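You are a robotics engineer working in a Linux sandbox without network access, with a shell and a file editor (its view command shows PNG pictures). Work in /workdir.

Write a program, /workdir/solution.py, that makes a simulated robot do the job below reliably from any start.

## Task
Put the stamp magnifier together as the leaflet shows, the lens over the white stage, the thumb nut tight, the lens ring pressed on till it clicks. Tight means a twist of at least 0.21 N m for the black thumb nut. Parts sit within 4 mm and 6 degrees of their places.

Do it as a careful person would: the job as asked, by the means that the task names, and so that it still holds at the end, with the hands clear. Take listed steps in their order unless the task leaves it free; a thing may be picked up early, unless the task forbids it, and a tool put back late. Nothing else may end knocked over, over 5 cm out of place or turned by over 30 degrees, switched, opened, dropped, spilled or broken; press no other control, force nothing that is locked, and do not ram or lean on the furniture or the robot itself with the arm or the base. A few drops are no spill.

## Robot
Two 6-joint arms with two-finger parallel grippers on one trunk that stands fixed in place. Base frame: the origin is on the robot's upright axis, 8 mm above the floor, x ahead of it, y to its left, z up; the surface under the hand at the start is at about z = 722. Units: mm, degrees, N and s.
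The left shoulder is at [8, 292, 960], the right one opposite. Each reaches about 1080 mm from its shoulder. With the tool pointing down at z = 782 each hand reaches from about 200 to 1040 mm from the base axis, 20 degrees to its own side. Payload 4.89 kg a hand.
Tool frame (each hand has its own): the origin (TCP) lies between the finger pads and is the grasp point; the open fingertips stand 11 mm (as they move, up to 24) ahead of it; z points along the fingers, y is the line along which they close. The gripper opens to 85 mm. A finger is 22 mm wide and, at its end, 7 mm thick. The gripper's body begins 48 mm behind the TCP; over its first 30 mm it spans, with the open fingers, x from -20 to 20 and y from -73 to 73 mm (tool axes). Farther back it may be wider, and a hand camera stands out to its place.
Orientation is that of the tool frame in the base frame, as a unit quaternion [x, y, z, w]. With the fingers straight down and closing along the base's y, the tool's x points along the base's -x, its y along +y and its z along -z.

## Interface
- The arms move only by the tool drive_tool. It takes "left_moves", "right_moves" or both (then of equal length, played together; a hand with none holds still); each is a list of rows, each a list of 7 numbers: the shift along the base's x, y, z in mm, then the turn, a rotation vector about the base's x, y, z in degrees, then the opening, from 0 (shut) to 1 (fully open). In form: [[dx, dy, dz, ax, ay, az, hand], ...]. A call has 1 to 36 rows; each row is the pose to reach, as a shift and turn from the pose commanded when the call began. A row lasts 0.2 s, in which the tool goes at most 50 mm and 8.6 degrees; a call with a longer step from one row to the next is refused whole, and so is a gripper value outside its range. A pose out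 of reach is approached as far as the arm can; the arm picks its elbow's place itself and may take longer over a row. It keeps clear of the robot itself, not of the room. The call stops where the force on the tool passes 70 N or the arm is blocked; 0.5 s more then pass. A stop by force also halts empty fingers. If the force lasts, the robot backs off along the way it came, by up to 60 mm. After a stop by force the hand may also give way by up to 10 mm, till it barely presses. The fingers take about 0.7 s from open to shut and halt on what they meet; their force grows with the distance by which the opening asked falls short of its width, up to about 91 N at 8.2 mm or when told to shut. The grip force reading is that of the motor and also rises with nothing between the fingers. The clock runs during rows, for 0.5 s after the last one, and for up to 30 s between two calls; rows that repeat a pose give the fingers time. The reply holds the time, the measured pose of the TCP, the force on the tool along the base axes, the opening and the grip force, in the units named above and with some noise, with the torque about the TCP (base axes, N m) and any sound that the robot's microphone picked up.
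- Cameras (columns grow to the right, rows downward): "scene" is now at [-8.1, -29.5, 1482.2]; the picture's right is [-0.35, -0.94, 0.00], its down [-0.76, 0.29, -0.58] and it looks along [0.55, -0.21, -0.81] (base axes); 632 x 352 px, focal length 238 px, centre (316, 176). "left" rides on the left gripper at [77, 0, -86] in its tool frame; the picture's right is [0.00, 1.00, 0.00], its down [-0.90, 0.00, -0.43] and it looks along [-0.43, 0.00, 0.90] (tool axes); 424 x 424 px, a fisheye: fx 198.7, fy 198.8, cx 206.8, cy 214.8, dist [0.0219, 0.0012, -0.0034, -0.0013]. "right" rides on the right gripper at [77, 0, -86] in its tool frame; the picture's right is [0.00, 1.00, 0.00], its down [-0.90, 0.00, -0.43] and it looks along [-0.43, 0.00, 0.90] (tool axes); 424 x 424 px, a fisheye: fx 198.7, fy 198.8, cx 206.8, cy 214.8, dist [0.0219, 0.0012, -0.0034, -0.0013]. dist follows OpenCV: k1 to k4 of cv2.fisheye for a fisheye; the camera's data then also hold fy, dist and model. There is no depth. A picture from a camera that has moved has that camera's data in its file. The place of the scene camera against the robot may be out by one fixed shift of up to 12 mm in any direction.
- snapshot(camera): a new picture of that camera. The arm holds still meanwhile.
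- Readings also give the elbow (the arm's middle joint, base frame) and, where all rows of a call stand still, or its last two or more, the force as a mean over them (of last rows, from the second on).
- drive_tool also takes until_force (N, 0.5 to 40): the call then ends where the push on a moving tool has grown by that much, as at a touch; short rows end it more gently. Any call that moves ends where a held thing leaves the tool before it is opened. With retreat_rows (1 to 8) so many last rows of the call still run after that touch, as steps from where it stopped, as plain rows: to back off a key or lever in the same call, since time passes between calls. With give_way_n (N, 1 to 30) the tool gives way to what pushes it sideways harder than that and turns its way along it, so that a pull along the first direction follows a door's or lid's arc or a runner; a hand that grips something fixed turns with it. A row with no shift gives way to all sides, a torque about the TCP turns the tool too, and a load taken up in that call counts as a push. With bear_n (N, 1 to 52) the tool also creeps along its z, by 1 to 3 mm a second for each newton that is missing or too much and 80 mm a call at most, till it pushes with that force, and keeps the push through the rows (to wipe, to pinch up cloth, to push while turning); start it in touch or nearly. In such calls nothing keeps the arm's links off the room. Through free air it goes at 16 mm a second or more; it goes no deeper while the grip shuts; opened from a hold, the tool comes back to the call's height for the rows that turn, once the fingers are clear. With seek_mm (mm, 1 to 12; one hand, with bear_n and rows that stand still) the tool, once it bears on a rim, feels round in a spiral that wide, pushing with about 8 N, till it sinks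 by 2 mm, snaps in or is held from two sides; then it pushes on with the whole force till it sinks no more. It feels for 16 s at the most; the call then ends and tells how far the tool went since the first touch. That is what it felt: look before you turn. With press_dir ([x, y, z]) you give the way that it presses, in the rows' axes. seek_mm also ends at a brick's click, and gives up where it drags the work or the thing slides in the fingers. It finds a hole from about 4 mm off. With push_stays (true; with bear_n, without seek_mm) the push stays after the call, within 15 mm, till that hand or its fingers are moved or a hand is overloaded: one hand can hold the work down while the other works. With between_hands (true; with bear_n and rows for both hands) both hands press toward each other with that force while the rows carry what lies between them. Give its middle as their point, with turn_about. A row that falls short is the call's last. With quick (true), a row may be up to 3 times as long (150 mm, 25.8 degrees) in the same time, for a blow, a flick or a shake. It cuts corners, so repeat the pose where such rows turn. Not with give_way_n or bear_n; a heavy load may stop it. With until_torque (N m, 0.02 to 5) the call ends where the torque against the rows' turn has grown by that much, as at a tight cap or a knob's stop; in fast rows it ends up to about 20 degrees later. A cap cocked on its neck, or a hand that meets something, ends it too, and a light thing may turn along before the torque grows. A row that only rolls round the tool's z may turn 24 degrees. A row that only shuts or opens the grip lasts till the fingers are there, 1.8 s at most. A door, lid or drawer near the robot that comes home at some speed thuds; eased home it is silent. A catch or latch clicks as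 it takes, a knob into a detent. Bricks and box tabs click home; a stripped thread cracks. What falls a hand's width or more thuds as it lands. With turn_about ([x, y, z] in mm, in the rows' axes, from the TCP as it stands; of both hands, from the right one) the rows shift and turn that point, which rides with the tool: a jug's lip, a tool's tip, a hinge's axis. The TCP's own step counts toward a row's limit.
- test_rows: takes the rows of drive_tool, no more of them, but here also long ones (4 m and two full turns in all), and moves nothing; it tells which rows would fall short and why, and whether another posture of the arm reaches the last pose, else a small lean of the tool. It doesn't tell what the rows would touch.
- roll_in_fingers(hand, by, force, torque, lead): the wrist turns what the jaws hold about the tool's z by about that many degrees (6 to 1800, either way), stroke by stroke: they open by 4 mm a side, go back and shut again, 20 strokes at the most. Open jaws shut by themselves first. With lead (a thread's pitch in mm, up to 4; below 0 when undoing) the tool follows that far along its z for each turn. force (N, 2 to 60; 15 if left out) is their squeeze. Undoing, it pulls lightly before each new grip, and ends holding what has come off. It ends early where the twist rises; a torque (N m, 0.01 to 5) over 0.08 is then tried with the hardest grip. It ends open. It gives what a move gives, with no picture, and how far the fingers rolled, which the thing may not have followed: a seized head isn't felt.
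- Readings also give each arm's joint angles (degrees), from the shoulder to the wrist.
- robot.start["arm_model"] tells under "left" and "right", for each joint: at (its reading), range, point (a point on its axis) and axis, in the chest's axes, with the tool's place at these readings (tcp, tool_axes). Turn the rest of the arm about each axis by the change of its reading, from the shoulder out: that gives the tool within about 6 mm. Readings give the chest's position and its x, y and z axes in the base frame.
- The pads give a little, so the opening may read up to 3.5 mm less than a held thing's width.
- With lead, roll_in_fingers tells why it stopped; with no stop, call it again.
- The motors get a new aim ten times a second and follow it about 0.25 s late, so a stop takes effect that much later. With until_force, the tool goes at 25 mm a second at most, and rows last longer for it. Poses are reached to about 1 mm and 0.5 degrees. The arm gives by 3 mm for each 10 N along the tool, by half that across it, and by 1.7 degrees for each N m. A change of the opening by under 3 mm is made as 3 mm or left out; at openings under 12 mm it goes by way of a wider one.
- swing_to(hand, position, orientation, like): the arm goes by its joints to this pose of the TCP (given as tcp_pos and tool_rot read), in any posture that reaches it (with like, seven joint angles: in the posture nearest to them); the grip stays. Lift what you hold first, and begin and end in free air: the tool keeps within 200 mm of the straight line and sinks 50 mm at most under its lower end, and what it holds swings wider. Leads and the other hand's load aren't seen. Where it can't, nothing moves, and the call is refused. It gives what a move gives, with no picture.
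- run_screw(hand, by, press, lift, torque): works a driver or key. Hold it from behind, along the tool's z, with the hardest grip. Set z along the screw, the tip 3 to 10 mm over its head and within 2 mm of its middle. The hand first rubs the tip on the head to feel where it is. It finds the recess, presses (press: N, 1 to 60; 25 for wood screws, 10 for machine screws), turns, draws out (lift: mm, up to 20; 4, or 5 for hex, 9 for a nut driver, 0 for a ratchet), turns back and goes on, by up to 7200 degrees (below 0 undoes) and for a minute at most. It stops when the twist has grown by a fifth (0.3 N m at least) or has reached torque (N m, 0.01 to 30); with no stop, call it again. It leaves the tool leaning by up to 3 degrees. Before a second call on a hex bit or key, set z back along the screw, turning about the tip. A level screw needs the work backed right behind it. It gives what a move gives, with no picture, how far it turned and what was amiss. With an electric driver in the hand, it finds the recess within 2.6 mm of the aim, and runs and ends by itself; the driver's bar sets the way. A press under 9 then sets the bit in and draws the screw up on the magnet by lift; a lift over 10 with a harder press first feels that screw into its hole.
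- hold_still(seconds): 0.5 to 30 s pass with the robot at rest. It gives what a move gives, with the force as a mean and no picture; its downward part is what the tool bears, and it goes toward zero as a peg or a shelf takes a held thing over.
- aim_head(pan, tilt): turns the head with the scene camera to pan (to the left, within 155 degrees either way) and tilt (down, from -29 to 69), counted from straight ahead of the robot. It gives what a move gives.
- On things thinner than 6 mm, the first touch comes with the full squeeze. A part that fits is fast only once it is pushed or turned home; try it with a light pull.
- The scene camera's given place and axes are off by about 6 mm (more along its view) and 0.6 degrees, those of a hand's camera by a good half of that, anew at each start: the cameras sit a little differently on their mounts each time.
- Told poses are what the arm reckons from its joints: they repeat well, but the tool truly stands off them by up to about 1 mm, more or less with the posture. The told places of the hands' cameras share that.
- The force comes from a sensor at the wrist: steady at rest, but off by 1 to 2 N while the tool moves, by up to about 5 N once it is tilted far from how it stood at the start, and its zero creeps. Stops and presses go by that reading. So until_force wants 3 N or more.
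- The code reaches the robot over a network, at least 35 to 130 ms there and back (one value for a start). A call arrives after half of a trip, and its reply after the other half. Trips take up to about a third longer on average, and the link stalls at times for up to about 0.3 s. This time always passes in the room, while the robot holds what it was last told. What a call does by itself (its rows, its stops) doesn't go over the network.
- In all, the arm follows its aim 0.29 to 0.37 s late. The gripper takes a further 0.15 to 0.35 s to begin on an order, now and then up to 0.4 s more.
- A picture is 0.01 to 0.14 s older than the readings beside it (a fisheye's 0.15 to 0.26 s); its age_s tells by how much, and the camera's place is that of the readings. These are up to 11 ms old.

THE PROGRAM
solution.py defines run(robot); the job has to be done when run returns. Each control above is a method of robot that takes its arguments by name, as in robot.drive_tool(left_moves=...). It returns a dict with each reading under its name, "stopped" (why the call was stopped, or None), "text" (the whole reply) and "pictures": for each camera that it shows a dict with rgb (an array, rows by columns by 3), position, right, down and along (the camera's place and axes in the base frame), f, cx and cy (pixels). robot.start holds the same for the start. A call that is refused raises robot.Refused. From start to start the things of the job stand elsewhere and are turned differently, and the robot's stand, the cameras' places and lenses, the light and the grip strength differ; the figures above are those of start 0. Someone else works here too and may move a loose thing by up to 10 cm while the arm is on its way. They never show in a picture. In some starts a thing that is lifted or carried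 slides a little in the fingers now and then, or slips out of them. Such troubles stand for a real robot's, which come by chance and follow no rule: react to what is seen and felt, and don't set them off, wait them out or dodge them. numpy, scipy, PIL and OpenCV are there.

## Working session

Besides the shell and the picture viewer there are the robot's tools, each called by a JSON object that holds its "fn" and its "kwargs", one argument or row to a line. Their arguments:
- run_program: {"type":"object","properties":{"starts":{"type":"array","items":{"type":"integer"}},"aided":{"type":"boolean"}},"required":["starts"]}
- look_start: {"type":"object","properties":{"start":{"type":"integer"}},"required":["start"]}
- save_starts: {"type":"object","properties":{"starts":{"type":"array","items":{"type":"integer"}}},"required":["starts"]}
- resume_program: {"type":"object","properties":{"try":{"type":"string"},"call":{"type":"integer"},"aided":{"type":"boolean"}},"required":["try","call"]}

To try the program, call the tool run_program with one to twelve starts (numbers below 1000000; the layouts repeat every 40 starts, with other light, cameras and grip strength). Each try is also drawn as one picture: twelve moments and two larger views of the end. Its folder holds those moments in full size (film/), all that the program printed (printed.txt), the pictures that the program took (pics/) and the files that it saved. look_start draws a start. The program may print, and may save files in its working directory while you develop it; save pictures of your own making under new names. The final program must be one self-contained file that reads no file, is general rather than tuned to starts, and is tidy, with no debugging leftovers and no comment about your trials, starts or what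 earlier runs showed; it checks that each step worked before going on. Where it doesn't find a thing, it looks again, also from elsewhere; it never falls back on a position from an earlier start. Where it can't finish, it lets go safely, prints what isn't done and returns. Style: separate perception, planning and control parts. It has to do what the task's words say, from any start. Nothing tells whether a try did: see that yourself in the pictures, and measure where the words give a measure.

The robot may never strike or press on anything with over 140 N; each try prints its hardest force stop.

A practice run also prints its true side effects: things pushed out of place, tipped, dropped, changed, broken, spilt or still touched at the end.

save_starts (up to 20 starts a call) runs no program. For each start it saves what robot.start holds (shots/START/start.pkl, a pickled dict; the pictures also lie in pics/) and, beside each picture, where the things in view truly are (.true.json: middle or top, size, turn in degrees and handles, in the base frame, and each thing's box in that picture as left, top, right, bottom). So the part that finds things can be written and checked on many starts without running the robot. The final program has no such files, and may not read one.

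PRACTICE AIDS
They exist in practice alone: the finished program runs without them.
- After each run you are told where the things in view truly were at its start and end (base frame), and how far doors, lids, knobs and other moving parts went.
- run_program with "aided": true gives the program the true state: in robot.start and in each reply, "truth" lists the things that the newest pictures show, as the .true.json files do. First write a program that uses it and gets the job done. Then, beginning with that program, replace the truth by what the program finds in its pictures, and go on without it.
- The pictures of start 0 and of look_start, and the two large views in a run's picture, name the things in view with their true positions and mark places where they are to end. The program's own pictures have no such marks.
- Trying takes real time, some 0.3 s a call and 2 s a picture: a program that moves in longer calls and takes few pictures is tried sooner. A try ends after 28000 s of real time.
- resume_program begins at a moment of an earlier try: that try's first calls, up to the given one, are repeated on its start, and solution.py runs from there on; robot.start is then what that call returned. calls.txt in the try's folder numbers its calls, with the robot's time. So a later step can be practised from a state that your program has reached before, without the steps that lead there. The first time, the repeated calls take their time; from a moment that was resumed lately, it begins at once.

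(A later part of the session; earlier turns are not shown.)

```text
truly, at the start (base frame, mm): stage disc middle [477.0, 294.0, 750.0], turned 79.0 degrees; height sleeve middle [589.0, 295.0, 779.0], turned -14.0 degrees; lens arm middle [622.0, 187.0, 760.0], turned 102.0 degrees; steel collar middle [500.0, -78.0, 754.0], turned 34.0 degrees; magnifier lens middle [676.0, 12.0, 757.0], turned -9.0 degrees; black thumb nut middle [551.0, -262.0, 757.0], turned 176.0 degrees; lens ring middle [608.0, -153.0, 758.0], turned -102.0 degrees; library seal press lever middle [591.0, 605.0, 869.0], turned to -0.0 degrees (shut 0.0, open 26.0); postage printer print key middle [858.0, -341.0, 867.0], slid to -0.0 (shut 0.0, open 3.0); library seal press seal die middle [618.0, 604.0, 795.0], slid to -0.0 (shut 0.0, open 16.0); magnifier leaflet middle [863.0, 28.0, 869.0], turned -93.0 degrees; magnifier base middle [571.0, 30.0, 804.0], turned -91.0 degrees; magnifier board middle [614.0, 29.0, 750.0], turned -91.0 degrees; postage printer middle [870.0, -341.0, 799.0], turned -91.0 degrees; picture postcard middle [1020.0, -214.0, 1045.0], turned -91.0 degrees; library seal press middle [618.0, 604.0, 787.0], turned -91.0 degrees
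truly, at the end (base frame, mm): stage disc middle [572.0, 62.0, 771.0], turned 34.0 degrees; height sleeve middle [571.0, -9.0, 793.0], turned 178.0 degrees; lens arm middle [572.0, 33.0, 831.0], turned -92.0 degrees; steel collar middle [571.0, -9.0, 838.0], turned -5.0 degrees; magnifier lens middle [573.0, 62.0, 841.0], turned -58.0 degrees; black thumb nut middle [571.0, -8.0, 849.0], turned 62.0 degrees; lens ring middle [573.0, 61.0, 842.0], turned -148.0 degrees; library seal press lever middle [591.0, 605.0, 869.0], turned to -0.0 degrees (shut 0.0, open 26.0); numbering press knob middle [587.0, -545.0, 812.0], turned to -0.0 degrees (shut 0.0, open 18.0); library seal press seal die middle [618.0, 604.0, 795.0], slid to -0.0 (shut 0.0, open 16.0); library seal press middle [618.0, 604.0, 787.0], turned -91.0 degrees; numbering press middle [591.0, -545.0, 780.0], turned -91.0 degrees; postage printer print key middle [858.0, -341.0, 867.0], slid to -0.0 (shut 0.0, open 3.0); sleeve heat sealer bar middle [896.0, 368.0, 833.0], turned to -0.0 degrees (shut 0.0, open 24.0); postage printer middle [870.0, -341.0, 799.0], turned -91.0 degrees; sleeve heat sealer middle [885.0, 369.0, 775.0], turned -91.0 degrees
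truly, parts that move: library seal press lever turns from 0 (shut) to 26 (open) degrees: -0 at the start, -0 to -0 on the way, -0 at the end; postage printer print key slides from 0 (shut) to 3 (open) mm: -0 at the start, -0 to -0 on the way, -0 at the end; library seal press seal die slides from 0 (shut) to 16 (open) mm: -0 at the start, -0 to -0 on the way, -0 at the end; numbering press knob turns from 0 (shut) to 18 (open) degrees: -0 at the start, -0 to -0 on the way, -0 at the end; sleeve heat sealer bar turns from 0 (shut) to 24 (open) degrees: -0 at the start, -0 to -0 on the way, -0 at the end; desk right top drawer slides from 0 (shut) to 360 (open) mm: 0 at the start, 0 to 0 on the way, 0 at the end; coin counting bank zero key slides from 0 (shut) to 3 (open) mm: -0 at the start, -0 to -0 on the way, -0 at the end; hole punch lever turns from 0 (shut) to 20 (open) degrees: -0 at the start, -0 to -0 on the way, -0 at the end
Setback: the height sleeve slipped out of the fingers
The magnifier is assembled: the nut is tight and the ring has clicked.

start 35: the program ran to its end; ended at 657 s after 236 calls; force stops 0; side effects: none; picture: runs/023_start35/film.png
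truly, at the start (base frame, mm): stage disc middle [674.0, 238.0, 754.0], turned 10.0 degrees; height sleeve middle [512.0, 305.0, 743.0], turned -172.0 degrees; lens arm middle [681.0, 120.0, 756.0], turned -121.0 degrees; steel collar middle [577.0, 89.0, 751.0], turned 37.0 degrees; magnifier lens middle [720.0, -263.0, 753.0], turned -120.0 degrees; black thumb nut middle [469.0, -285.0, 740.0], turned -142.0 degrees; lens ring middle [619.0, -182.0, 754.0], turned 63.0 degrees; postage printer print key middle [879.0, -377.0, 863.0], slid to -0.0 (shut 0.0, open 3.0); sleeve heat sealer bar middle [869.0, 333.0, 829.0], turned to -0.0 degrees (shut 0.0, open 24.0); library seal press lever middle [548.0, 548.0, 866.0], turned to -0.0 degrees (shut 0.0, open 26.0); magnifier base middle [568.0, -27.0, 799.0], turned -87.0 degrees; numbering press knob middle [623.0, -600.0, 808.0], turned to -0.0 degrees (shut 0.0, open 18.0); magnifier board middle [611.0, -25.0, 746.0], turned -87.0 degrees; magnifier leaflet middle [870.0, -74.0, 866.0], turned -90.0 degrees; postage printer middle [891.0, -377.0, 795.0], turned -87.0 degrees; sleeve heat sealer middle [858.0, 333.0, 771.0], turned -87.0 degrees
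truly, at the end (base frame, mm): stage disc middle [567.0, 3.0, 767.0], turned -35.0 degrees; height sleeve middle [570.0, -66.0, 788.0], turned 126.0 degrees; lens arm middle [568.0, -25.0, 826.0], turned -88.0 degrees; steel collar middle [569.0, -66.0, 833.0], turned 34.0 degrees; magnifier lens middle [567.0, 3.0, 836.0], turned -166.0 degrees; black thumb nut middle [570.0, -65.0, 844.0], turned -142.0 degrees; lens ring middle [567.0, 4.0, 837.0], turned 17.0 degrees; library seal press lever middle [548.0, 548.0, 866.0], turned to -0.0 degrees (shut 0.0, open 26.0); numbering press knob middle [623.0, -600.0, 808.0], turned to -0.0 degrees (shut 0.0, open 18.0); library seal press seal die middle [575.0, 549.0, 792.0], slid to -0.0 (shut 0.0, open 16.0); library seal press middle [575.0, 549.0, 783.0], turned -87.0 degrees; numbering press middle [627.0, -599.0, 776.0], turned -87.0 degrees; postage printer print key middle [879.0, -377.0, 863.0], slid to -0.0 (shut 0.0, open 3.0); sleeve heat sealer bar middle [869.0, 333.0, 829.0], turned to -0.0 degrees (shut 0.0, open 24.0); postage printer middle [891.0, -377.0, 795.0], turned -87.0 degrees; sleeve heat sealer middle [858.0, 333.0, 771.0], turned -87.0 degrees
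truly, parts that move: postage printer print key slides from 0 (shut) to 3 (open) mm: -0 at the start, -0 to -0 on the way, -0 at the end; sleeve heat sealer bar turns from 0 (shut) to 24 (open) degrees: -0 at the start, -0 to -0 on the way, -0 at the end; library seal press lever turns from 0 (shut) to 26 (open) degrees: -0 at the start, -0 to -0 on the way, -0 at the end; numbering press knob turns from 0 (shut) to 18 (open) degrees: -0 at the start, -0 to -0 on the way, -0 at the end; desk right top drawer slides from 0 (shut) to 360 (open) mm: 0 at the start, 0 to 0 on the way, 0 at the end; library seal press seal die slides from 0 (shut) to 16 (open) mm: -0 at the start, -0 to -0 on the way, -0 at the end; coin counting bank zero key slides from 0 (shut) to 3 (open) mm: -0 at the start, -0 to -0 on the way, -0 at the end; hole punch lever turns from 0 (shut) to 20 (open) degrees: -0 at the start, -0 to -0 on the way, -0 at the end
The magnifier is assembled: the nut is tight and the ring has clicked.

start 36: the program ran to its end; ended at 602 s after 217 calls; force stops 0; side effects: none; picture: runs/023_start36/film.png
truly, at the start (base frame, mm): stage disc middle [529.0, 106.0, 751.0], turned -98.0 degrees; height sleeve middle [516.0, 274.0, 772.0], turned -58.0 degrees; lens arm middle [676.0, 168.0, 753.0], turned 102.0 degrees; steel collar middle [469.0, -148.0, 734.0], turned -17.0 degrees; magnifier lens middle [605.0, -245.0, 750.0], turned -119.0 degrees; black thumb nut middle [447.0, -240.0, 737.0], turned -19.0 degrees; lens ring middle [704.0, -56.0, 751.0], turned -101.0 degrees; postage printer print key middle [854.0, -394.0, 860.0], slid to -0.0 (shut 0.0, open 3.0); sleeve heat sealer bar middle [905.0, 314.0, 826.0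], turned to -0.0 degrees (shut 0.0, open 24.0); library seal press lever middle [604.0, 556.0, 863.0], turned to -0.0 degrees (shut 0.0, open 26.0); postage printer middle [866.0, -395.0, 792.0], turned -92.0 degrees; picture postcard middle [1018.0, -270.0, 1039.0], turned -92.0 degrees; picture postcard middle [1015.0, -360.0, 1174.0], turned -92.0 degrees; numbering press knob middle [580.0, -594.0, 805.0], turned to -0.0 degrees (shut 0.0, open 18.0); picture postcard middle [1044.0, 389.0, 1039.0], turned -92.0 degrees; picture postcard middle [1034.0, 149.0, 1174.0], turned -92.0 degrees
truly, at the end (base frame, mm): stage disc middle [576.0, 11.0, 764.0], turned -143.0 degrees; height sleeve middle [573.0, -57.0, 785.0], turned -103.0 degrees; lens arm middle [575.0, -16.0, 823.0], turned -93.0 degrees; steel collar middle [572.0, -57.0, 830.0], turned -63.0 degrees; magnifier lens middle [576.0, 12.0, 833.0], turned -165.0 degrees; black thumb nut middle [573.0, -57.0, 841.0], turned -99.0 degrees; lens ring middle [576.0, 12.0, 834.0], turned -177.0 degrees; library seal press lever middle [604.0, 556.0, 863.0], turned to -0.0 degrees (shut 0.0, open 26.0); numbering press knob middle [580.0, -594.0, 805.0], turned to -0.0 degrees (shut 0.0, open 18.0); library seal press seal die middle [631.0, 555.0, 789.0], slid to -0.0 (shut 0.0, open 16.0); library seal press middle [631.0, 555.0, 780.0], turned -92.0 degrees; numbering press middle [583.0, -594.0, 773.0], turned -92.0 degrees; postage printer print key middle [854.0, -394.0, 860.0], slid to -0.0 (shut 0.0, open 3.0); sleeve heat sealer bar middle [905.0, 314.0, 826.0], turned to -0.0 degrees (shut 0.0, open 24.0); postage printer middle [866.0, -395.0, 792.0], turned -92.0 degrees; sleeve heat sealer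 middle [894.0, 315.0, 768.0], turned -92.0 degrees
truly, parts that move: postage printer print key slides from 0 (shut) to 3 (open) mm: -0 at the start, -0 to -0 on the way, -0 at the end; sleeve heat sealer bar turns from 0 (shut) to 24 (open) degrees: -0 at the start, -0 to -0 on the way, -0 at the end; library seal press lever turns from 0 (shut) to 26 (open) degrees: -0 at the start, -0 to -0 on the way, -0 at the end; numbering press knob turns from 0 (shut) to 18 (open) degrees: -0 at the start, -0 to -0 on the way, -0 at the end; desk right top drawer slides from 0 (shut) to 360 (open) mm: 0 at the start, 0 to 0 on the way, 0 at the end; library seal press seal die slides from 0 (shut) to 16 (open) mm: -0 at the start, -0 to -0 on the way, -0 at the end; coin counting bank zero key slides from 0 (shut) to 3 (open) mm: -0 at the start, -0 to -0 on the way, -0 at the end; hole punch lever turns from 0 (shut) to 20 (open) degrees: -0 at the start, -0 to -0 on the way, -0 at the end
The magnifier is assembled: the nut is tight and the ring has clicked.

start 38: the program ran to its end; ended at 611 s after 221 calls; force stops 0; side effects: none; picture: runs/023_start38/film.png
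truly, at the start (base frame, mm): stage disc middle [791.0, 222.0, 754.0], turned -79.0 degrees; height sleeve middle [593.0, 185.0, 775.0], turned 112.0 degrees; lens arm middle [737.0, 139.0, 756.0], turned -78.0 degrees; steel collar middle [615.0, 102.0, 751.0], turned 31.0 degrees; magnifier lens middle [860.0, -191.0, 754.0], turned -92.0 degrees; black thumb nut middle [632.0, -277.0, 741.0], turned 101.0 degrees; lens ring middle [852.0, -86.0, 755.0], turned -158.0 degrees; library seal press lever middle [589.0, 521.0, 867.0], turned to -0.0 degrees (shut 0.0, open 26.0); magnifier base middle [704.0, -43.0, 799.0], turned -78.0 degrees; library seal press seal die middle [615.0, 526.0, 793.0], slid to -0.0 (shut 0.0, open 16.0); numbering press knob middle [851.0, -599.0, 809.0], turned to -0.0 degrees (shut 0.0, open 18.0); magnifier board middle [745.0, -34.0, 747.0], turned -78.0 degrees; library seal press middle [615.0, 526.0, 784.0], turned -78.0 degrees
truly, at the end (base frame, mm): stage disc middle [697.0, -13.0, 767.0], turned -125.0 degrees; height sleeve middle [711.0, -80.0, 788.0], turned 67.0 degrees; lens arm middle [703.0, -41.0, 825.0], turned -79.0 degrees; steel collar middle [710.0, -80.0, 832.0], turned -15.0 degrees; magnifier lens middle [698.0, -13.0, 835.0], turned -138.0 degrees; black thumb nut middle [711.0, -80.0, 843.0], turned -114.0 degrees; lens ring middle [698.0, -13.0, 836.0], turned 156.0 degrees; library seal press lever middle [589.0, 521.0, 867.0], turned to -0.0 degrees (shut 0.0, open 26.0); numbering press knob middle [851.0, -599.0, 809.0], turned to -0.0 degrees (shut 0.0, open 18.0); library seal press seal die middle [615.0, 526.0, 793.0], slid to -0.0 (shut 0.0, open 16.0); library seal press middle [615.0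, 526.0, 784.0], turned -78.0 degrees; numbering press middle [854.0, -599.0, 777.0], turned -78.0 degrees; sleeve heat sealer bar middle [941.0, 361.0, 830.0], turned to -0.0 degrees (shut 0.0, open 24.0); postage printer middle [1079.0, -336.0, 796.0], turned -78.0 degrees; sleeve heat sealer middle [930.0, 359.0, 772.0], turned -78.0 degrees; hole punch lever middle [554.0, 707.0, 809.0], turned to -0.0 degrees (shut 0.0, open 20.0)
truly, parts that move: library seal press lever turns from 0 (shut) to 26 (open) degrees: -0 at the start, -0 to -0 on the way, -0 at the end; library seal press seal die slides from 0 (shut) to 16 (open) mm: -0 at the start, -0 to -0 on the way, -0 at the end; numbering press knob turns from 0 (shut) to 18 (open) degrees: -0 at the start, -0 to -0 on the way, -0 at the end; desk right top drawer slides from 0 (shut) to 360 (open) mm: 51.7 at the start, 51.7 to 51.7 on the way, 51.7 at the end; sleeve heat sealer bar turns from 0 (shut) to 24 (open) degrees: -0 at the start, -0 to -0 on the way, -0 at the end; coin counting bank zero key slides from 0 (shut) to 3 (open) mm: -0 at the start, -0 to -0 on the way, -0 at the end; postage printer print key slides from 0 (shut) to 3 (open) mm: -0 at the start, -0 to -0 on the way, -0 at the end; hole punch lever turns from 0 (shut) to 20 (open) degrees: -0 at the start, -0 to -0 on the way, -0 at the end
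The magnifier is assembled: the nut is tight and the ring has clicked.

start 0: the program ran to its end; ended at 562 s after 225 calls; force stops 0; side effects: none; picture: runs/023_start0/film.png
truly, at the start (base frame, mm): stage disc middle [406.0, -233.0, 742.0], turned -17.0 degrees; height sleeve middle [512.0, 62.0, 763.0], turned 18.0 degrees; lens arm middle [605.0, 28.0, 744.0], turned -49.0 degrees; steel collar middle [428.0, -292.0, 739.0], turned 52.0 degrees; magnifier lens middle [622.0, -224.0, 741.0], turned 83.0 degrees; black thumb nut middle [357.0, -316.0, 729.0], turned -101.0 degrees; lens ring middle [601.0, -310.0, 743.0], turned 157.0 degrees; postage printer print key middle [742.0, -509.0, 852.0], slid to -0.0 (shut 0.0, open 3.0); numbering press knob middle [452.0, -685.0, 797.0], turned to -0.0 degrees (shut 0.0, open 18.0); sleeve heat sealer bar middle [853.0, 192.0, 818.0], turned to -0.0 degrees (shut 0.0, open 24.0); picture postcard middle [957.0, -73.0, 1030.0], turned -97.0 degrees; magnifier board middle [538.0, -116.0, 735.0], turned -97.0 degrees; magnifier leaflet middle [786.0, -199.0, 854.0], turned -103.0 degrees; magnifier base middle [496.0, -111.0, 787.0], turned -97.0 degrees; postage printer middle [755.0, -511.0, 784.0], turned -97.0 degrees; numbering press middle [456.0, -685.0, 765.0], turned -97.0 degrees
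truly, at the end (base frame, mm): stage disc middle [501.0, -82.0, 755.0], turned -62.0 degrees; height sleeve middle [492.0, -149.0, 776.0], turned -27.0 degrees; lens arm middle [497.0, -109.0, 813.0], turned -98.0 degrees; steel collar middle [491.0, -149.0, 820.0], turned 7.0 degrees; magnifier lens middle [502.0, -82.0, 823.0], turned 38.0 degrees; black thumb nut middle [492.0, -149.0, 831.0], turned -116.0 degrees; lens ring middle [501.0, -82.0, 824.0], turned 141.0 degrees; library seal press lever middle [574.0, 459.0, 855.0], turned to -0.0 degrees (shut 0.0, open 26.0); numbering press knob middle [452.0, -685.0, 797.0], turned to -0.0 degrees (shut 0.0, open 18.0); library seal press seal die middle [601.0, 456.0, 781.0], slid to -0.0 (shut 0.0, open 16.0); library seal press middle [601.0, 456.0, 772.0], turned -97.0 degrees; numbering press middle [456.0, -685.0, 765.0], turned -97.0 degrees; postage printer print key middle [742.0, -509.0, 852.0], slid to -0.0 (shut 0.0, open 3.0); sleeve heat sealer bar middle [853.0, 192.0, 818.0], turned to -0.0 degrees (shut 0.0, open 24.0); postage printer middle [755.0, -511.0, 784.0], turned -97.0 degrees; sleeve heat sealer middle [843.0, 194.0, 760.0], turned -97.0 degrees
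truly, parts that move: postage printer print key slides from 0 (shut) to 3 (open) mm: -0 at the start, -0 to -0 on the way, -0 at the end; numbering press knob turns from 0 (shut) to 18 (open) degrees: -0 at the start, -0 to -0 on the way, -0 at the end; sleeve heat sealer bar turns from 0 (shut) to 24 (open) degrees: -0 at the start, -0 to -0 on the way, -0 at the end; library seal press lever turns from 0 (shut) to 26 (open) degrees: -0 at the start, -0 to -0 on the way, -0 at the end; library seal press seal die slides from 0 (shut) to 16 (open) mm: -0 at the start, -0 to -0 on the way, -0 at the end; coin counting bank zero key slides from 0 (shut) to 3 (open) mm: -0 at the start, -0 to -0 on the way, -0 at the end
The magnifier is assembled: the nut is tight and the ring has clicked.

start 26: the program ran to its end; ended at 650 s after 236 calls; force stops 0; side effects: none; picture: runs/023_start26/film.png
truly, at the start (base frame, mm): stage disc middle [608.0, 370.0, 751.0], turned 93.0 degrees; height sleeve middle [560.0, 255.0, 773.0], turned 61.0 degrees; lens arm middle [677.0, 241.0, 753.0], turned 50.0 degrees; steel collar middle [534.0, -85.0, 748.0], turned 34.0 degrees; magnifier lens middle [681.0, -12.0, 751.0], turned -176.0 degrees; black thumb nut middle [513.0, -144.0, 751.0], turned -168.0 degrees; lens ring middle [687.0, -154.0, 752.0], turned 35.0 degrees; sleeve heat sealer bar middle [874.0, 438.0, 826.0], turned to -0.0 degrees (shut 0.0, open 24.0); library seal press lever middle [557.0, 659.0, 863.0], turned to -0.0 degrees (shut 0.0, open 26.0); sleeve heat sealer middle [863.0, 437.0, 768.0], turned -88.0 degrees; magnifier base middle [565.0, 84.0, 798.0], turned -88.0 degrees; library seal press seal die middle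 [584.0, 660.0, 789.0], slid to -0.0 (shut 0.0, open 16.0); magnifier board middle [609.0, 85.0, 744.0], turned -88.0 degrees; picture postcard middle [1007.0, 521.0, 1039.0], turned -88.0 degrees; library seal press middle [584.0, 660.0, 780.0], turned -88.0 degrees; coin counting bank zero key middle [794.0, 720.0, 810.0], slid to -0.0 (shut 0.0, open 3.0)
truly, at the end (base frame, mm): stage disc middle [562.0, 114.0, 765.0], turned 44.0 degrees; height sleeve middle [561.0, 43.0, 787.0], turned 13.0 degrees; lens arm middle [562.0, 85.0, 825.0], turned -92.0 degrees; steel collar middle [560.0, 44.0, 832.0], turned -15.0 degrees; magnifier lens middle [563.0, 115.0, 835.0], turned 139.0 degrees; black thumb nut middle [561.0, 44.0, 844.0], turned 13.0 degrees; lens ring middle [563.0, 114.0, 836.0], turned -40.0 degrees; library seal press lever middle [557.0, 659.0, 863.0], turned to -0.0 degrees (shut 0.0, open 26.0); numbering press knob middle [609.0, -490.0, 805.0], turned to -0.0 degrees (shut 0.0, open 18.0); library seal press seal die middle [584.0, 660.0, 789.0], slid to -0.0 (shut 0.0, open 16.0); library seal press middle [584.0, 660.0, 780.0], turned -88.0 degrees; numbering press middle [612.0, -490.0, 773.0], turned -88.0 degrees; postage printer print key middle [869.0, -273.0, 860.0], slid to -0.0 (shut 0.0, open 3.0); sleeve heat sealer bar middle [874.0, 438.0, 826.0], turned to -0.0 degrees (shut 0.0, open 24.0); coin counting bank zero key middle [794.0, 720.0, 810.0], slid to -0.0 (shut 0.0, open 3.0); sleeve heat sealer middle [863.0, 437.0, 768.0], turned -88.0 degrees
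truly, parts that move: sleeve heat sealer bar turns from 0 (shut) to 24 (open) degrees: -0 at the start, -0 to -0 on the way, -0 at the end; library seal press lever turns from 0 (shut) to 26 (open) degrees: -0 at the start, -0 to -0 on the way, -0 at the end; library seal press seal die slides from 0 (shut) to 16 (open) mm: -0 at the start, -0 to -0 on the way, -0 at the end; coin counting bank zero key slides from 0 (shut) to 3 (open) mm: -0 at the start, -0 to -0 on the way, -0 at the end; numbering press knob turns from 0 (shut) to 18 (open) degrees: -0 at the start, -0 to -0 on the way, -0 at the end; postage printer print key slides from 0 (shut) to 3 (open) mm: -0 at the start, -0 to -0 on the way, -0 at the end; desk right top drawer slides from 0 (shut) to 360 (open) mm: 57.2 at the start, 57.2 to 57.2 on the way, 57.2 at the end
The magnifier is assembled: the nut is tight and the ring has clicked.

start 31: the program ran to its end; ended at 646 s after 228 calls; force stops 0; side effects: none; picture: runs/023_start31/film.png
truly, at the start (base frame, mm): stage disc middle [630.0, 457.0, 742.0], turned -31.0 degrees; height sleeve middle [473.0, 298.0, 765.0], turned 99.0 degrees; lens arm middle [658.0, 301.0, 745.0], turned 106.0 degrees; steel collar middle [682.0, -85.0, 739.0], turned 73.0 degrees; magnifier lens middle [721.0, 64.0, 742.0], turned 91.0 degrees; black thumb nut middle [556.0, -32.0, 742.0], turned 112.0 degrees; lens ring middle [745.0, -26.0, 743.0], turned -74.0 degrees; sleeve heat sealer bar middle [812.0, 598.0, 817.0], turned to -0.0 degrees (shut 0.0, open 24.0); library seal press lever middle [459.0, 754.0, 854.0], turned to -0.0 degrees (shut 0.0, open 26.0); sleeve heat sealer middle [801.0, 595.0, 759.0], turned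 -77.0 degrees; library seal press seal die middle [485.0, 760.0, 780.0], slid to -0.0 (shut 0.0, open 16.0); picture postcard middle [927.0, 706.0, 1030.0], turned -77.0 degrees; magnifier base middle [576.0, 191.0, 790.0], turned -77.0 degrees; sleeve heat sealer plug middle [975.0, 532.0, 851.0], turned -77.0 degrees; magnifier board middle [620.0, 201.0, 735.0], turned -77.0 degrees; library seal press middle [485.0, 760.0, 771.0], turned -77.0 degrees
truly, at the end (base frame, mm): stage disc middle [571.0, 221.0, 756.0], turned -77.0 degrees; height sleeve middle [585.0, 150.0, 779.0], turned 53.0 degrees; lens arm middle [577.0, 192.0, 818.0], turned -79.0 degrees; steel collar middle [585.0, 151.0, 825.0], turned 27.0 degrees; magnifier lens middle [571.0, 221.0, 829.0], turned 46.0 degrees; black thumb nut middle [585.0, 151.0, 837.0], turned 122.0 degrees; lens ring middle [571.0, 221.0, 829.0], turned -119.0 degrees; numbering press knob middle [731.0, -364.0, 796.0], turned to -0.0 degrees (shut 0.0, open 18.0); library seal press middle [485.0, 760.0, 771.0], turned -77.0 degrees; numbering press middle [735.0, -363.0, 764.0], turned -77.0 degrees; postage printer print key middle [945.0, -100.0, 851.0], slid to -0.0 (shut 0.0, open 3.0); sleeve heat sealer bar middle [812.0, 598.0, 817.0], turned to -0.0 degrees (shut 0.0, open 24.0); coin counting bank zero key middle [679.0, 860.0, 801.0], slid to -0.0 (shut 0.0, open 3.0); postage printer middle [957.0, -97.0, 783.0], turned -77.0 degrees; sleeve heat sealer middle [801.0, 595.0, 759.0], turned -77.0 degrees; desk right top drawer middle [505.0, -244.0, 568.0], slid to 0.0 (shut 0.0, open 360.0)
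truly, parts that move: sleeve heat sealer bar turns from 0 (shut) to 24 (open) degrees: -0 at the start, -0 to -0 on the way, -0 at the end; library seal press lever turns from 0 (shut) to 26 (open) degrees: -0 at the start, -0 to -0 on the way, -0 at the end; library seal press seal die slides from 0 (shut) to 16 (open) mm: -0 at the start, -0 to -0 on the way, -0 at the end; numbering press knob turns from 0 (shut) to 18 (open) degrees: -0 at the start, -0 to -0 on the way, -0 at the end; postage printer print key slides from 0 (shut) to 3 (open) mm: -0 at the start, -0 to -0 on the way, -0 at the end; coin counting bank zero key slides from 0 (shut) to 3 (open) mm: -0 at the start, -0 to -0 on the way, -0 at the end; desk right top drawer slides from 0 (shut) to 360 (open) mm: 0 at the start, 0 to 0 on the way, 0 at the end
The magnifier is assembled: the nut is tight and the ring has clicked.

start 32: the program ran to its end; ended at 600 s after 218 calls; force stops 0; side effects: none; picture: runs/023_start32/film.png
truly, at the start (base frame, mm): stage disc middle [491.0, 196.0, 746.0], turned -82.0 degrees; height sleeve middle [570.0, 243.0, 767.0], turned 44.0 degrees; lens arm middle [659.0, 152.0, 749.0], turned -102.0 degrees; steel collar middle [509.0, -203.0, 744.0], turned -112.0 degrees; magnifier lens middle [663.0, -89.0, 746.0], turned 14.0 degrees; black thumb nut middle [513.0, -287.0, 746.0], turned -81.0 degrees; lens ring middle [644.0, -260.0, 747.0], turned -132.0 degrees; sleeve heat sealer bar middle [864.0, 320.0, 823.0], turned to -0.0 degrees (shut 0.0, open 24.0); magnifier base middle [561.0, -36.0, 791.0], turned -88.0 degrees; magnifier board middle [603.0, -35.0, 740.0], turned -88.0 degrees; library seal press lever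 middle [545.0, 539.0, 859.0], turned to -0.0 degrees (shut 0.0, open 26.0); sleeve heat sealer middle [853.0, 320.0, 765.0], turned -88.0 degrees; postage printer print key middle [867.0, -390.0, 857.0], slid to -0.0 (shut 0.0, open 3.0); library seal press seal die middle [573.0, 540.0, 785.0], slid to -0.0 (shut 0.0, open 16.0); magnifier leaflet middle [863.0, -52.0, 859.0], turned -90.0 degrees; library seal press middle [573.0, 540.0, 777.0], turned -88.0 degrees
truly, at the end (base frame, mm): stage disc middle [563.0, -7.0, 759.0], turned -130.0 degrees; height sleeve middle [561.0, -74.0, 780.0], turned -3.0 degrees; lens arm middle [561.0, -35.0, 817.0], turned -91.0 degrees; steel collar middle [560.0, -74.0, 823.0], turned -160.0 degrees; magnifier lens middle [561.0, -7.0, 827.0], turned 15.0 degrees; black thumb nut middle [561.0, -74.0, 834.0], turned -148.0 degrees; lens ring middle [561.0, -7.0, 827.0], turned -176.0 degrees; library seal press lever middle [545.0, 539.0, 859.0], turned to -0.0 degrees (shut 0.0, open 26.0); numbering press knob middle [608.0, -610.0, 802.0], turned to -0.0 degrees (shut 0.0, open 18.0); library seal press seal die middle [573.0, 540.0, 785.0], slid to -0.0 (shut 0.0, open 16.0); library seal press middle [573.0, 540.0, 777.0], turned -88.0 degrees; numbering press middle [612.0, -610.0, 770.0], turned -88.0 degrees; postage printer print key middle [867.0, -390.0, 857.0], slid to -0.0 (shut 0.0, open 3.0); sleeve heat sealer bar middle [864.0, 320.0, 823.0], turned to -0.0 degrees (shut 0.0, open 24.0); desk right top drawer middle [408.0, -451.0, 573.0], slid to 0.0 (shut 0.0, open 360.0); sleeve heat sealer middle [853.0, 320.0, 765.0], turned -88.0 degrees
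truly, parts that move: sleeve heat sealer bar turns from 0 (shut) to 24 (open) degrees: -0 at the start, -0 to -0 on the way, -0 at the end; library seal press lever turns from 0 (shut) to 26 (open) degrees: -0 at the start, -0 to -0 on the way, -0 at the end; postage printer print key slides from 0 (shut) to 3 (open) mm: -0 at the start, -0 to -0 on the way, -0 at the end; library seal press seal die slides from 0 (shut) to 16 (open) mm: -0 at the start, -0 to -0 on the way, -0 at the end; numbering press knob turns from 0 (shut) to 18 (open) degrees: -0 at the start, -0 to -0 on the way, -0 at the end; desk right top drawer slides from 0 (shut) to 360 (open) mm: 0 at the start, 0 to 0 on the way, 0 at the end; coin counting bank zero key slides from 0 (shut) to 3 (open) mm: -0 at the start, -0 to -0 on the way, -0 at the end; hole punch lever turns from 0 (shut) to 20 (open) degrees: -0 at the start, -0 to -0 on the way, -0 at the end
The magnifier is assembled: the nut is tight and the ring has clicked.

start 39: the program ran to its end; ended at 761 s after 280 calls; force stops 0; side effects: none; picture: runs/023_start39/film.png
truly, at the start (base frame, mm): stage disc middle [660.0, 261.0, 753.0], turned -143.0 degrees; height sleeve middle [596.0, 172.0, 775.0], turned -119.0 degrees; lens arm middle [725.0, 149.0, 755.0], turned -79.0 degrees; steel collar middle [714.0, -210.0, 750.0], turned -79.0 degrees; magnifier lens middle [776.0, -269.0, 752.0], turned -105.0 degrees; black thumb nut middle [638.0, -251.0, 745.0], turned 119.0 degrees; lens ring middle [858.0, -240.0, 754.0], turned -145.0 degrees; magnifier base middle [686.0, -39.0, 800.0], turned -79.0 degrees; magnifier board middle [729.0, -31.0, 746.0], turned -79.0 degrees; postage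 printer print key middle [1043.0, -344.0, 862.0], slid to -0.0 (shut 0.0, open 3.0); library seal press lever middle [588.0, 528.0, 865.0], turned to -0.0 degrees (shut 0.0, open 26.0); numbering press knob middle [820.0, -599.0, 807.0], turned to -0.0 degrees (shut 0.0, open 18.0); magnifier leaflet middle [995.0, -11.0, 865.0], turned -76.0 degrees; library seal press seal die middle [615.0, 533.0, 791.0], slid to -0.0 (shut 0.0, open 16.0); postage printer middle [1055.0, -341.0, 794.0], turned -79.0 degrees
truly, at the end (base frame, mm): stage disc middle [682.0, -9.0, 766.0], turned 172.0 degrees; height sleeve middle [694.0, -78.0, 788.0], turned -37.0 degrees; lens arm middle [687.0, -37.0, 827.0], turned -80.0 degrees; steel collar middle [694.0, -78.0, 833.0], turned -113.0 degrees; magnifier lens middle [682.0, -9.0, 837.0], turned -151.0 degrees; black thumb nut middle [694.0, -78.0, 845.0], turned 78.0 degrees; lens ring middle [682.0, -8.0, 838.0], turned 155.0 degrees; library seal press lever middle [588.0, 528.0, 865.0], turned to -0.0 degrees (shut 0.0, open 26.0); numbering press knob middle [820.0, -599.0, 807.0], turned to -0.0 degrees (shut 0.0, open 18.0); library seal press seal die middle [615.0, 533.0, 791.0], slid to -0.0 (shut 0.0, open 16.0); library seal press middle [615.0, 533.0, 782.0], turned -79.0 degrees; numbering press middle [824.0, -598.0, 775.0], turned -79.0 degrees; postage printer print key middle [1043.0, -344.0, 862.0], slid to -0.0 (shut 0.0, open 3.0); sleeve heat sealer bar middle [936.0, 359.0, 828.0], turned to -0.0 degrees (shut 0.0, open 24.0); postage printer middle [1055.0, -341.0, 794.0], turned -79.0 degrees; sleeve heat sealer middle [925.0, 357.0, 770.0], turned -79.0 degrees
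truly, parts that move: postage printer print key slides from 0 (shut) to 3 (open) mm: -0 at the start, -0 to -0 on the way, -0 at the end; library seal press lever turns from 0 (shut) to 26 (open) degrees: -0 at the start, -0 to -0 on the way, -0 at the end; numbering press knob turns from 0 (shut) to 18 (open) degrees: -0 at the start, -0 to -0 on the way, -0 at the end; library seal press seal die slides from 0 (shut) to 16 (open) mm: -0 at the start, -0 to -0 on the way, -0 at the end; desk right top drawer slides from 0 (shut) to 360 (open) mm: 0 at the start, 0 to 0 on the way, 0 at the end; sleeve heat sealer bar turns from 0 (shut) to 24 (open) degrees: -0 at the start, -0 to -0 on the way, -0 at the end; coin counting bank zero key slides from 0 (shut) to 3 (open) mm: -0 at the start, -0 to -0 on the way, -0 at the end; hole punch lever turns from 0 (shut) to 20 (open) degrees: -0 at the start, -0 to -0 on the way, -0 at the end
Setback: the height sleeve slipped out of the fingers
The magnifier is assembled: the nut is tight and the ring has clicked.
```

```bash
cd /workdir; for s in 21 26 32; do echo == $s; ./L 023_start$s | cut -c1-170 | grep -E "roll_in|screw|push|home|!!" ; done; echo == 27; ./L 023_start27 | cut -c1-170 | grep -B8 -A8 "no grasp"
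```

```text
== 21
#63 home e disc [0.2 0.1 2.2] t0 sc 0.76 err [0. 0.1 1.5] T0 True drift [-0.1 -0.1] -0.0 0.57
#85 home sleeve [0.1 0. 2.6] t0 sc 0.57 err [0.5 -0.2 1.9] T0 True drift [0.2 -0.1] -0.0 0.61
#107 home ns arm [-0.2 0.1 -0.6] t1 sc 0.60 err [0.2 -0.1 0.3] T2 True drift [-0.2 0.4] 0.1 0.51
#128 home collar [0.1 0.5 -0.8] t1 sc 0.42 err [0.5 -0.8 -0.4] T2 True drift [0.2 -0.2] -0.1 0.70
#150 home mb nut [0.3 0.2 6.3] t2 sc 0.51 err [0.7 -0.3 -0.5] T0 True drift [-0. -0.1] 0.1 0.61
#153 push 21.0 [-49.6 267.3 24.6] [-5.1 0.3 21. ] [-14. 13. 2.] 11.6
#156 >> roll_in_fingers right None ['fingers rolled: 1020.0', 'strokes: 7'] [0.1, -0.5, 0.5] 38.4
#157 >> roll_in_fingers right None ['fingers rolled: 900.0', 'strokes: 7'] [0.0, -0.3, 0.4] 38.4
#158 >> roll_in_fingers right the twist at the wrist rose to the torque asked for ['fingers rolled: 0.0', 'strokes: 2'] [-0.6, 0.1, 0.4] 38.7
#158 screw True [-0.7 -37.6 116.5] [-0.6 0.1 0.4] [-4. -10. 0.] 38.7
#159 >> roll_in_fingers right None ['fingers rolled: 240.0', 'strokes: 4'] [0.3, 0.0, -0.2] 38.7
#160 >> roll_in_fingers right the twist at the wrist rose to the torque asked for ['fingers rolled: 8.0', 'strokes: 2'] [0.1, -0.2, 0.2] 38.7
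#160 screw True [-2.8 -37.2 117.2] [0.1 -0.2 0.2] [3. 0. -2.] 38.7
#161 >> roll_in_fingers right None ['fingers rolled: 240.0', 'strokes: 3'] [0.4, 0.3, 0.4] 38.7
#162 >> roll_in_fingers right None ['fingers rolled: 448.0', 'strokes: 6'] [-0.2, 0.4, 0.2] 38.4
#164 push -0.1 [-49.4 267.4 32.5] [-0.2 1.3 -0.1] [-20. -5. -1.] 11.6
#169 home mb nut [-0.9 -0.2 1. ] t2 sc 0.50 err [0.1 -1. 1.2] T0 True drift [-0.3 -0.2] -0.0 0.65
#169 !! Setback: the thumb nut doesn't come tight on the collar
#172 push 20.3 [-9.4 267.3 24.6] [-6.1 0.5 20.3] [-12. 0. 3.] 11.6
#175 >> roll_in_fingers right the twist at the wrist rose to the torque asked for ['fingers rolled: 0.0', 'strokes: 2'] [0.1, 0.5, 0.0] 38.4
#175 screw True [-0.8 -37.4 113.9] [0.1 0.5 0. ] [-10. 2. 0.] 38.4
#176 >> roll_in_fingers right the twist at the wrist rose to the torque asked for ['fingers rolled: 0.0', 'strokes: 2'] [0.2, 0.3, 0.2] 38.4
#176 screw True [-1.7 -37.6 114.3] [0.2 0.3 0.2] [-5. 4. -2.] 38.4
#178 push 0.1 [-9.5 267.2 32.4] [-0.3 0.8 0.1] [-13. -7. 0.] 11.6
#183 home mb nut [-0.8 0. 0.8] t2 sc 0.55 err [0.1 -0.8 1. ] T0 True drift [-0.1 -0.1] -0.1 0.64
#206 home r lens [-0.2 -0. 1.1] t1 sc 0.51 err [0.4 -0.6 -0.2] T1 True drift [-0.1 -0.3] 0.0 0.57
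#228 home s ring [-0.2 0.2 1.1] t4 sc 0.58 err [0.7 -0.5 0.8] T1 True drift [0.1 0.1] -0.1 0.54
#232 push 11.0 [0. 30.1 120.6] [0.1 0.5 11. ] [-12. -1. 0.] 34.5
#233 push 17.2 [0.2 30.1 119.2] [-1. -1. 17.2] [-25. 20. 0.] 35.2
#234 push -0.5 [-0.3 29.9 125.4] [0.2 1.1 -0.5] [-18. 2. -1.] 34.1
#240 home s ring [-0.4 0.4 0.2] t4 sc 0.59 err [0.7 -0.4 0.9] T1 True drift [0.3 -0. ] 0.1 0.60
#240 !! The magnifier is assembled: the nut is tight and the ring has clicked.
== 26
#69 home e disc [-0.9 0.4 1.2] t1 sc 0.72 err [0.6 -0.3 0.7] T0 True drift [0. -0.3] -0.0 0.56
#89 home sleeve [0.6 -0.4 1.5] t0 sc 0.55 err [0.7 -0.1 0.9] T0 True drift [-0.3 0.2] 0.0 0.62
#111 home ns arm [0.2 0. -1.7] t3 sc 0.60 err [0.2 -0. 1. ] T2 True drift [0.1 0.1] 0.0 0.54
#133 home collar [0.2 0.1 -0.2] t2 sc 0.39 err [0. 0.7 -0.1] T2 True drift [0.3 -0.2] -0.1 0.68
#154 home mb nut [0.5 -0. 8.9] t1 sc 0.54 err [0.1 0.6 1.3] T0 True drift [-0.2 -0. ] -0.0 0.64
#157 push 22.3 [-53.1 280. 24.4] [-5.9 -0.2 22.3] [-1. 3. 2.] 11.5
#160 >> roll_in_fingers right None ['fingers rolled: 1020.0', 'strokes: 7'] [-0.2, -0.3, 0.4] 39.6
#161 >> roll_in_fingers right None ['fingers rolled: 900.0', 'strokes: 6'] [0.2, -0.7, 0.6] 40.3
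#162 >> roll_in_fingers right the twist at the wrist rose to the torque asked for ['fingers rolled: 405.0', 'strokes: 5'] [1.0, -0.3, 0.2] 40.3
#162 screw True [-3.7 -40.9 118.4] [1. -0.3 0.2] [5. 16. 0.] 40.3
#163 >> roll_in_fingers right the twist at the wrist rose to the torque asked for ['fingers rolled: 0.0', 'strokes: 2'] [0.9, 0.1, 1.4] 40.3
#163 screw True [-4.5 -41. 119. ] [0.9 0.1 1.4] [-2. 16. -1.] 40.3
#165 push -0.1 [-53.1 279.9 32.4] [0. -0.2 -0.1] [5. 5. -2.] 11.5
#170 home mb nut [-0.5 -0.1 1.6] t2 sc 0.48 err [-0.9 0.1 0.9] T0 True drift [-3. -1.3] -3.0 0.50
#190 home r lens [1. 0.5 0.9] t1 sc 0.51 err [0.3 0.6 0.5] T1 True drift [0.1 -0.1] 0.5 0.45
#221 home s ring [0.4 0.5 1.6] t3 sc 0.54 err [0.6 0.7 1.2] T1 True drift [-0.1 0. ] -0.1 0.41
#225 push 13.9 [-0.2 31.7 124.7] [0.5 -1.9 13.9] [-1. 19. -1.] 36.5
#226 push 24.9 [-0.2 31.8 124.5] [0.3 -4.3 24.9] [-1. 42. -2.] 35.5
#227 push 33.2 [0.8 31.6 122.9] [0.3 -1.9 33.2] [-3. 28. -2.] 41.5
#228 push 35.0 [0.7 31.4 118.4] [-1.3 -6.1 35. ] [-13. 33. 2.] 53.3
#229 push 0.7 [-0.9 31.3 128.4] [1.1 -1.1 0.7] [15. 17. -1.] 36.0
#235 home s ring [0.4 0.3 0.4] t3 sc 0.54 err [0.1 0.8 1. ] T1 True drift [0.3 0.2] -0.3 0.46
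#235 !! The magnifier is assembled: the nut is tight and the ring has clicked.
== 32
#62 home e disc [0. 0.6 1.6] t1 sc 0.72 err [-0.3 0. 1.8] T0 True drift [-0. 0.1] -0.1 0.54
#82 home sleeve [0.4 -0.3 0.9] t0 sc 0.45 err [-0.3 -0.1 0.9] T0 True drift [0.1 0.3] -0.0 0.60
#102 home ns arm [0.1 -0.2 -0.8] t1 sc 0.57 err [-0.2 0.2 0.7] T2 True drift [-0.2 -0. ] 0.1 0.50
#124 home collar [0.9 -0.1 -0.7] t2 sc 0.42 err [0.3 -0.4 -0.3] T2 True drift [0.3 -0.3] -0.0 0.67
#145 home mb nut [0. 0.1 8. ] t1 sc 0.66 err [0.2 -0.8 1. ] T0 True drift [-0.2 -0.6] -0.0 0.65
#148 push 21.6 [-48.8 264.7 24.1] [-5.1 1.9 21.6] [-8. 17. 1.] 12.0
#151 >> roll_in_fingers right None ['fingers rolled: 1030.0', 'strokes: 7'] [-0.3, -0.4, 0.2] 38.0
#152 >> roll_in_fingers right None ['fingers rolled: 900.0', 'strokes: 6'] [-0.2, 0.0, 0.3] 38.0
#153 >> roll_in_fingers right the twist at the wrist rose to the torque asked for ['fingers rolled: 277.0', 'strokes: 4'] [-0.1, -0.4, 0.5] 38.0
#153 screw True [-1.6 -36.2 116.7] [-0.1 -0.4 0.5] [7. -1. -2.] 38.0
#154 >> roll_in_fingers right the twist at the wrist rose to the torque asked for ['fingers rolled: 0.0', 'strokes: 2'] [0.0, -0.8, 0.5] 38.0
#154 screw True [-1.4 -37.3 116.6] [0. -0.8 0.5] [12. -1. -1.] 38.0
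#156 push -0.6 [-48.7 264.5 32.5] [0.1 0.4 -0.6] [-8. 2. -1.] 11.5
#161 home mb nut [-0.1 -0. 0.3] t0 sc 0.50 err [-0.1 -0.6 0.4] T0 True drift [0.8 -0.7] -3.1 0.50
#182 home r lens [1.5 0.2 1.9] t2 sc 0.48 err [-0.7 0. 0.6] T1 True drift [-0.8 -0.3] 3.1 0.44
#205 home s ring [0.8 0.3 1.2] t3 sc 0.56 err [-0.4 -0.7 0.8] T1 True drift [-0.1 0.2] -0.1 0.43
#208 push 13.8 [0.6 29.9 119.7] [-1.5 -1. 13.8] [-7. 3. 0.] 34.4
#209 push 26.9 [0.9 29.8 119.3] [-2.4 -3.4 26.9] [-13. 16. 0.] 34.9
#210 push 37.1 [0.4 29.7 118.5] [-6.4 -6. 37.1] [-17. 31. -5.] 34.0
#211 push -0.3 [-0. 29.7 125.3] [0.1 -0.8 -0.3] [12. 1. -2.] 35.3
#217 home s ring [-0.4 0. -0.1] t3 sc 0.58 err [0.4 -0.7 0.4] T1 True drift [0.7 0.2] -2.5 0.47
#217 !! The magnifier is assembled: the nut is tight and the ring has clicked.
== 27
#99 feel True [0.2 -0.6 -0.1] [1. 0.4 -1.2]
#105 home ns arm [0.4 -0. -1. ] t3 sc 0.51 err [0.4 0.6 -0.3] T2 True drift [-0.1 0. ] -0.0 0.42
#110 inspect right collar [-90. -142.3 -8.8] t0 sc 0.65 err [0.1 0.6 0.3] T0
#117 closed 20.4 20.0 21.0 [0.5 -0.5 -0.4] 0.0
#120 hold collar t0 sc 0.36 err [-0.1 0.1 -0.1] T0 seen [-0.5 0.3 -0.9] -2.3
#122 feel False [0.5 0.4 -0.7] [-0.6 -1.1 4.8]
#128 home collar [0.2 0.8 0.3] t1 sc 0.50 err [0.3 0.5 0.6] T2 True drift [0.3 -0.5] 0.0 0.66
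#132 inspect right mb nut [-19.1 -301.7 -4.5] t8 sc 0.53 err [1.2 0.3 1.6] T0
#132 !! Setback: no grasp reaches the black thumb nut where it lies
#136 home mb nut [0.1 -0.8 -0.4] t1 sc 0.13 err [7.5 265.1 100.4] T0 True drift [0.2 0.2] -0.0 0.59
#140 inspect right mb nut [-20.2 -301.9 -6. ] t0 sc 0.64 err [0.2 0.3 0. ] T0
#147 closed 25.9 26.0 21.2 [-0.4 -0.7 0.4] 0.4
#150 hold mb nut t0 sc 0.35 err [-0. -0.2 -0. ] T0 seen [0. 0.2 -0.8] 3.6
#153 feel True [-0.1 -0.4 6.7] [0.2 -0.4 1.6]
#159 home mb nut [-0.1 0.3 8.1] t2 sc 0.58 err [-0.1 0.1 0.9] T0 True drift [-0.3 -0. ] -0.0 0.55
#161 feel True [-48.6 264.8 24.4] [-0.7 0. 0.6] [3. -6. 1.] 12.0
#162 push 21.2 [-48.6 264.7 24.3] [-5.5 0.9 21.2] [7. 10. 2.] 12.0
```

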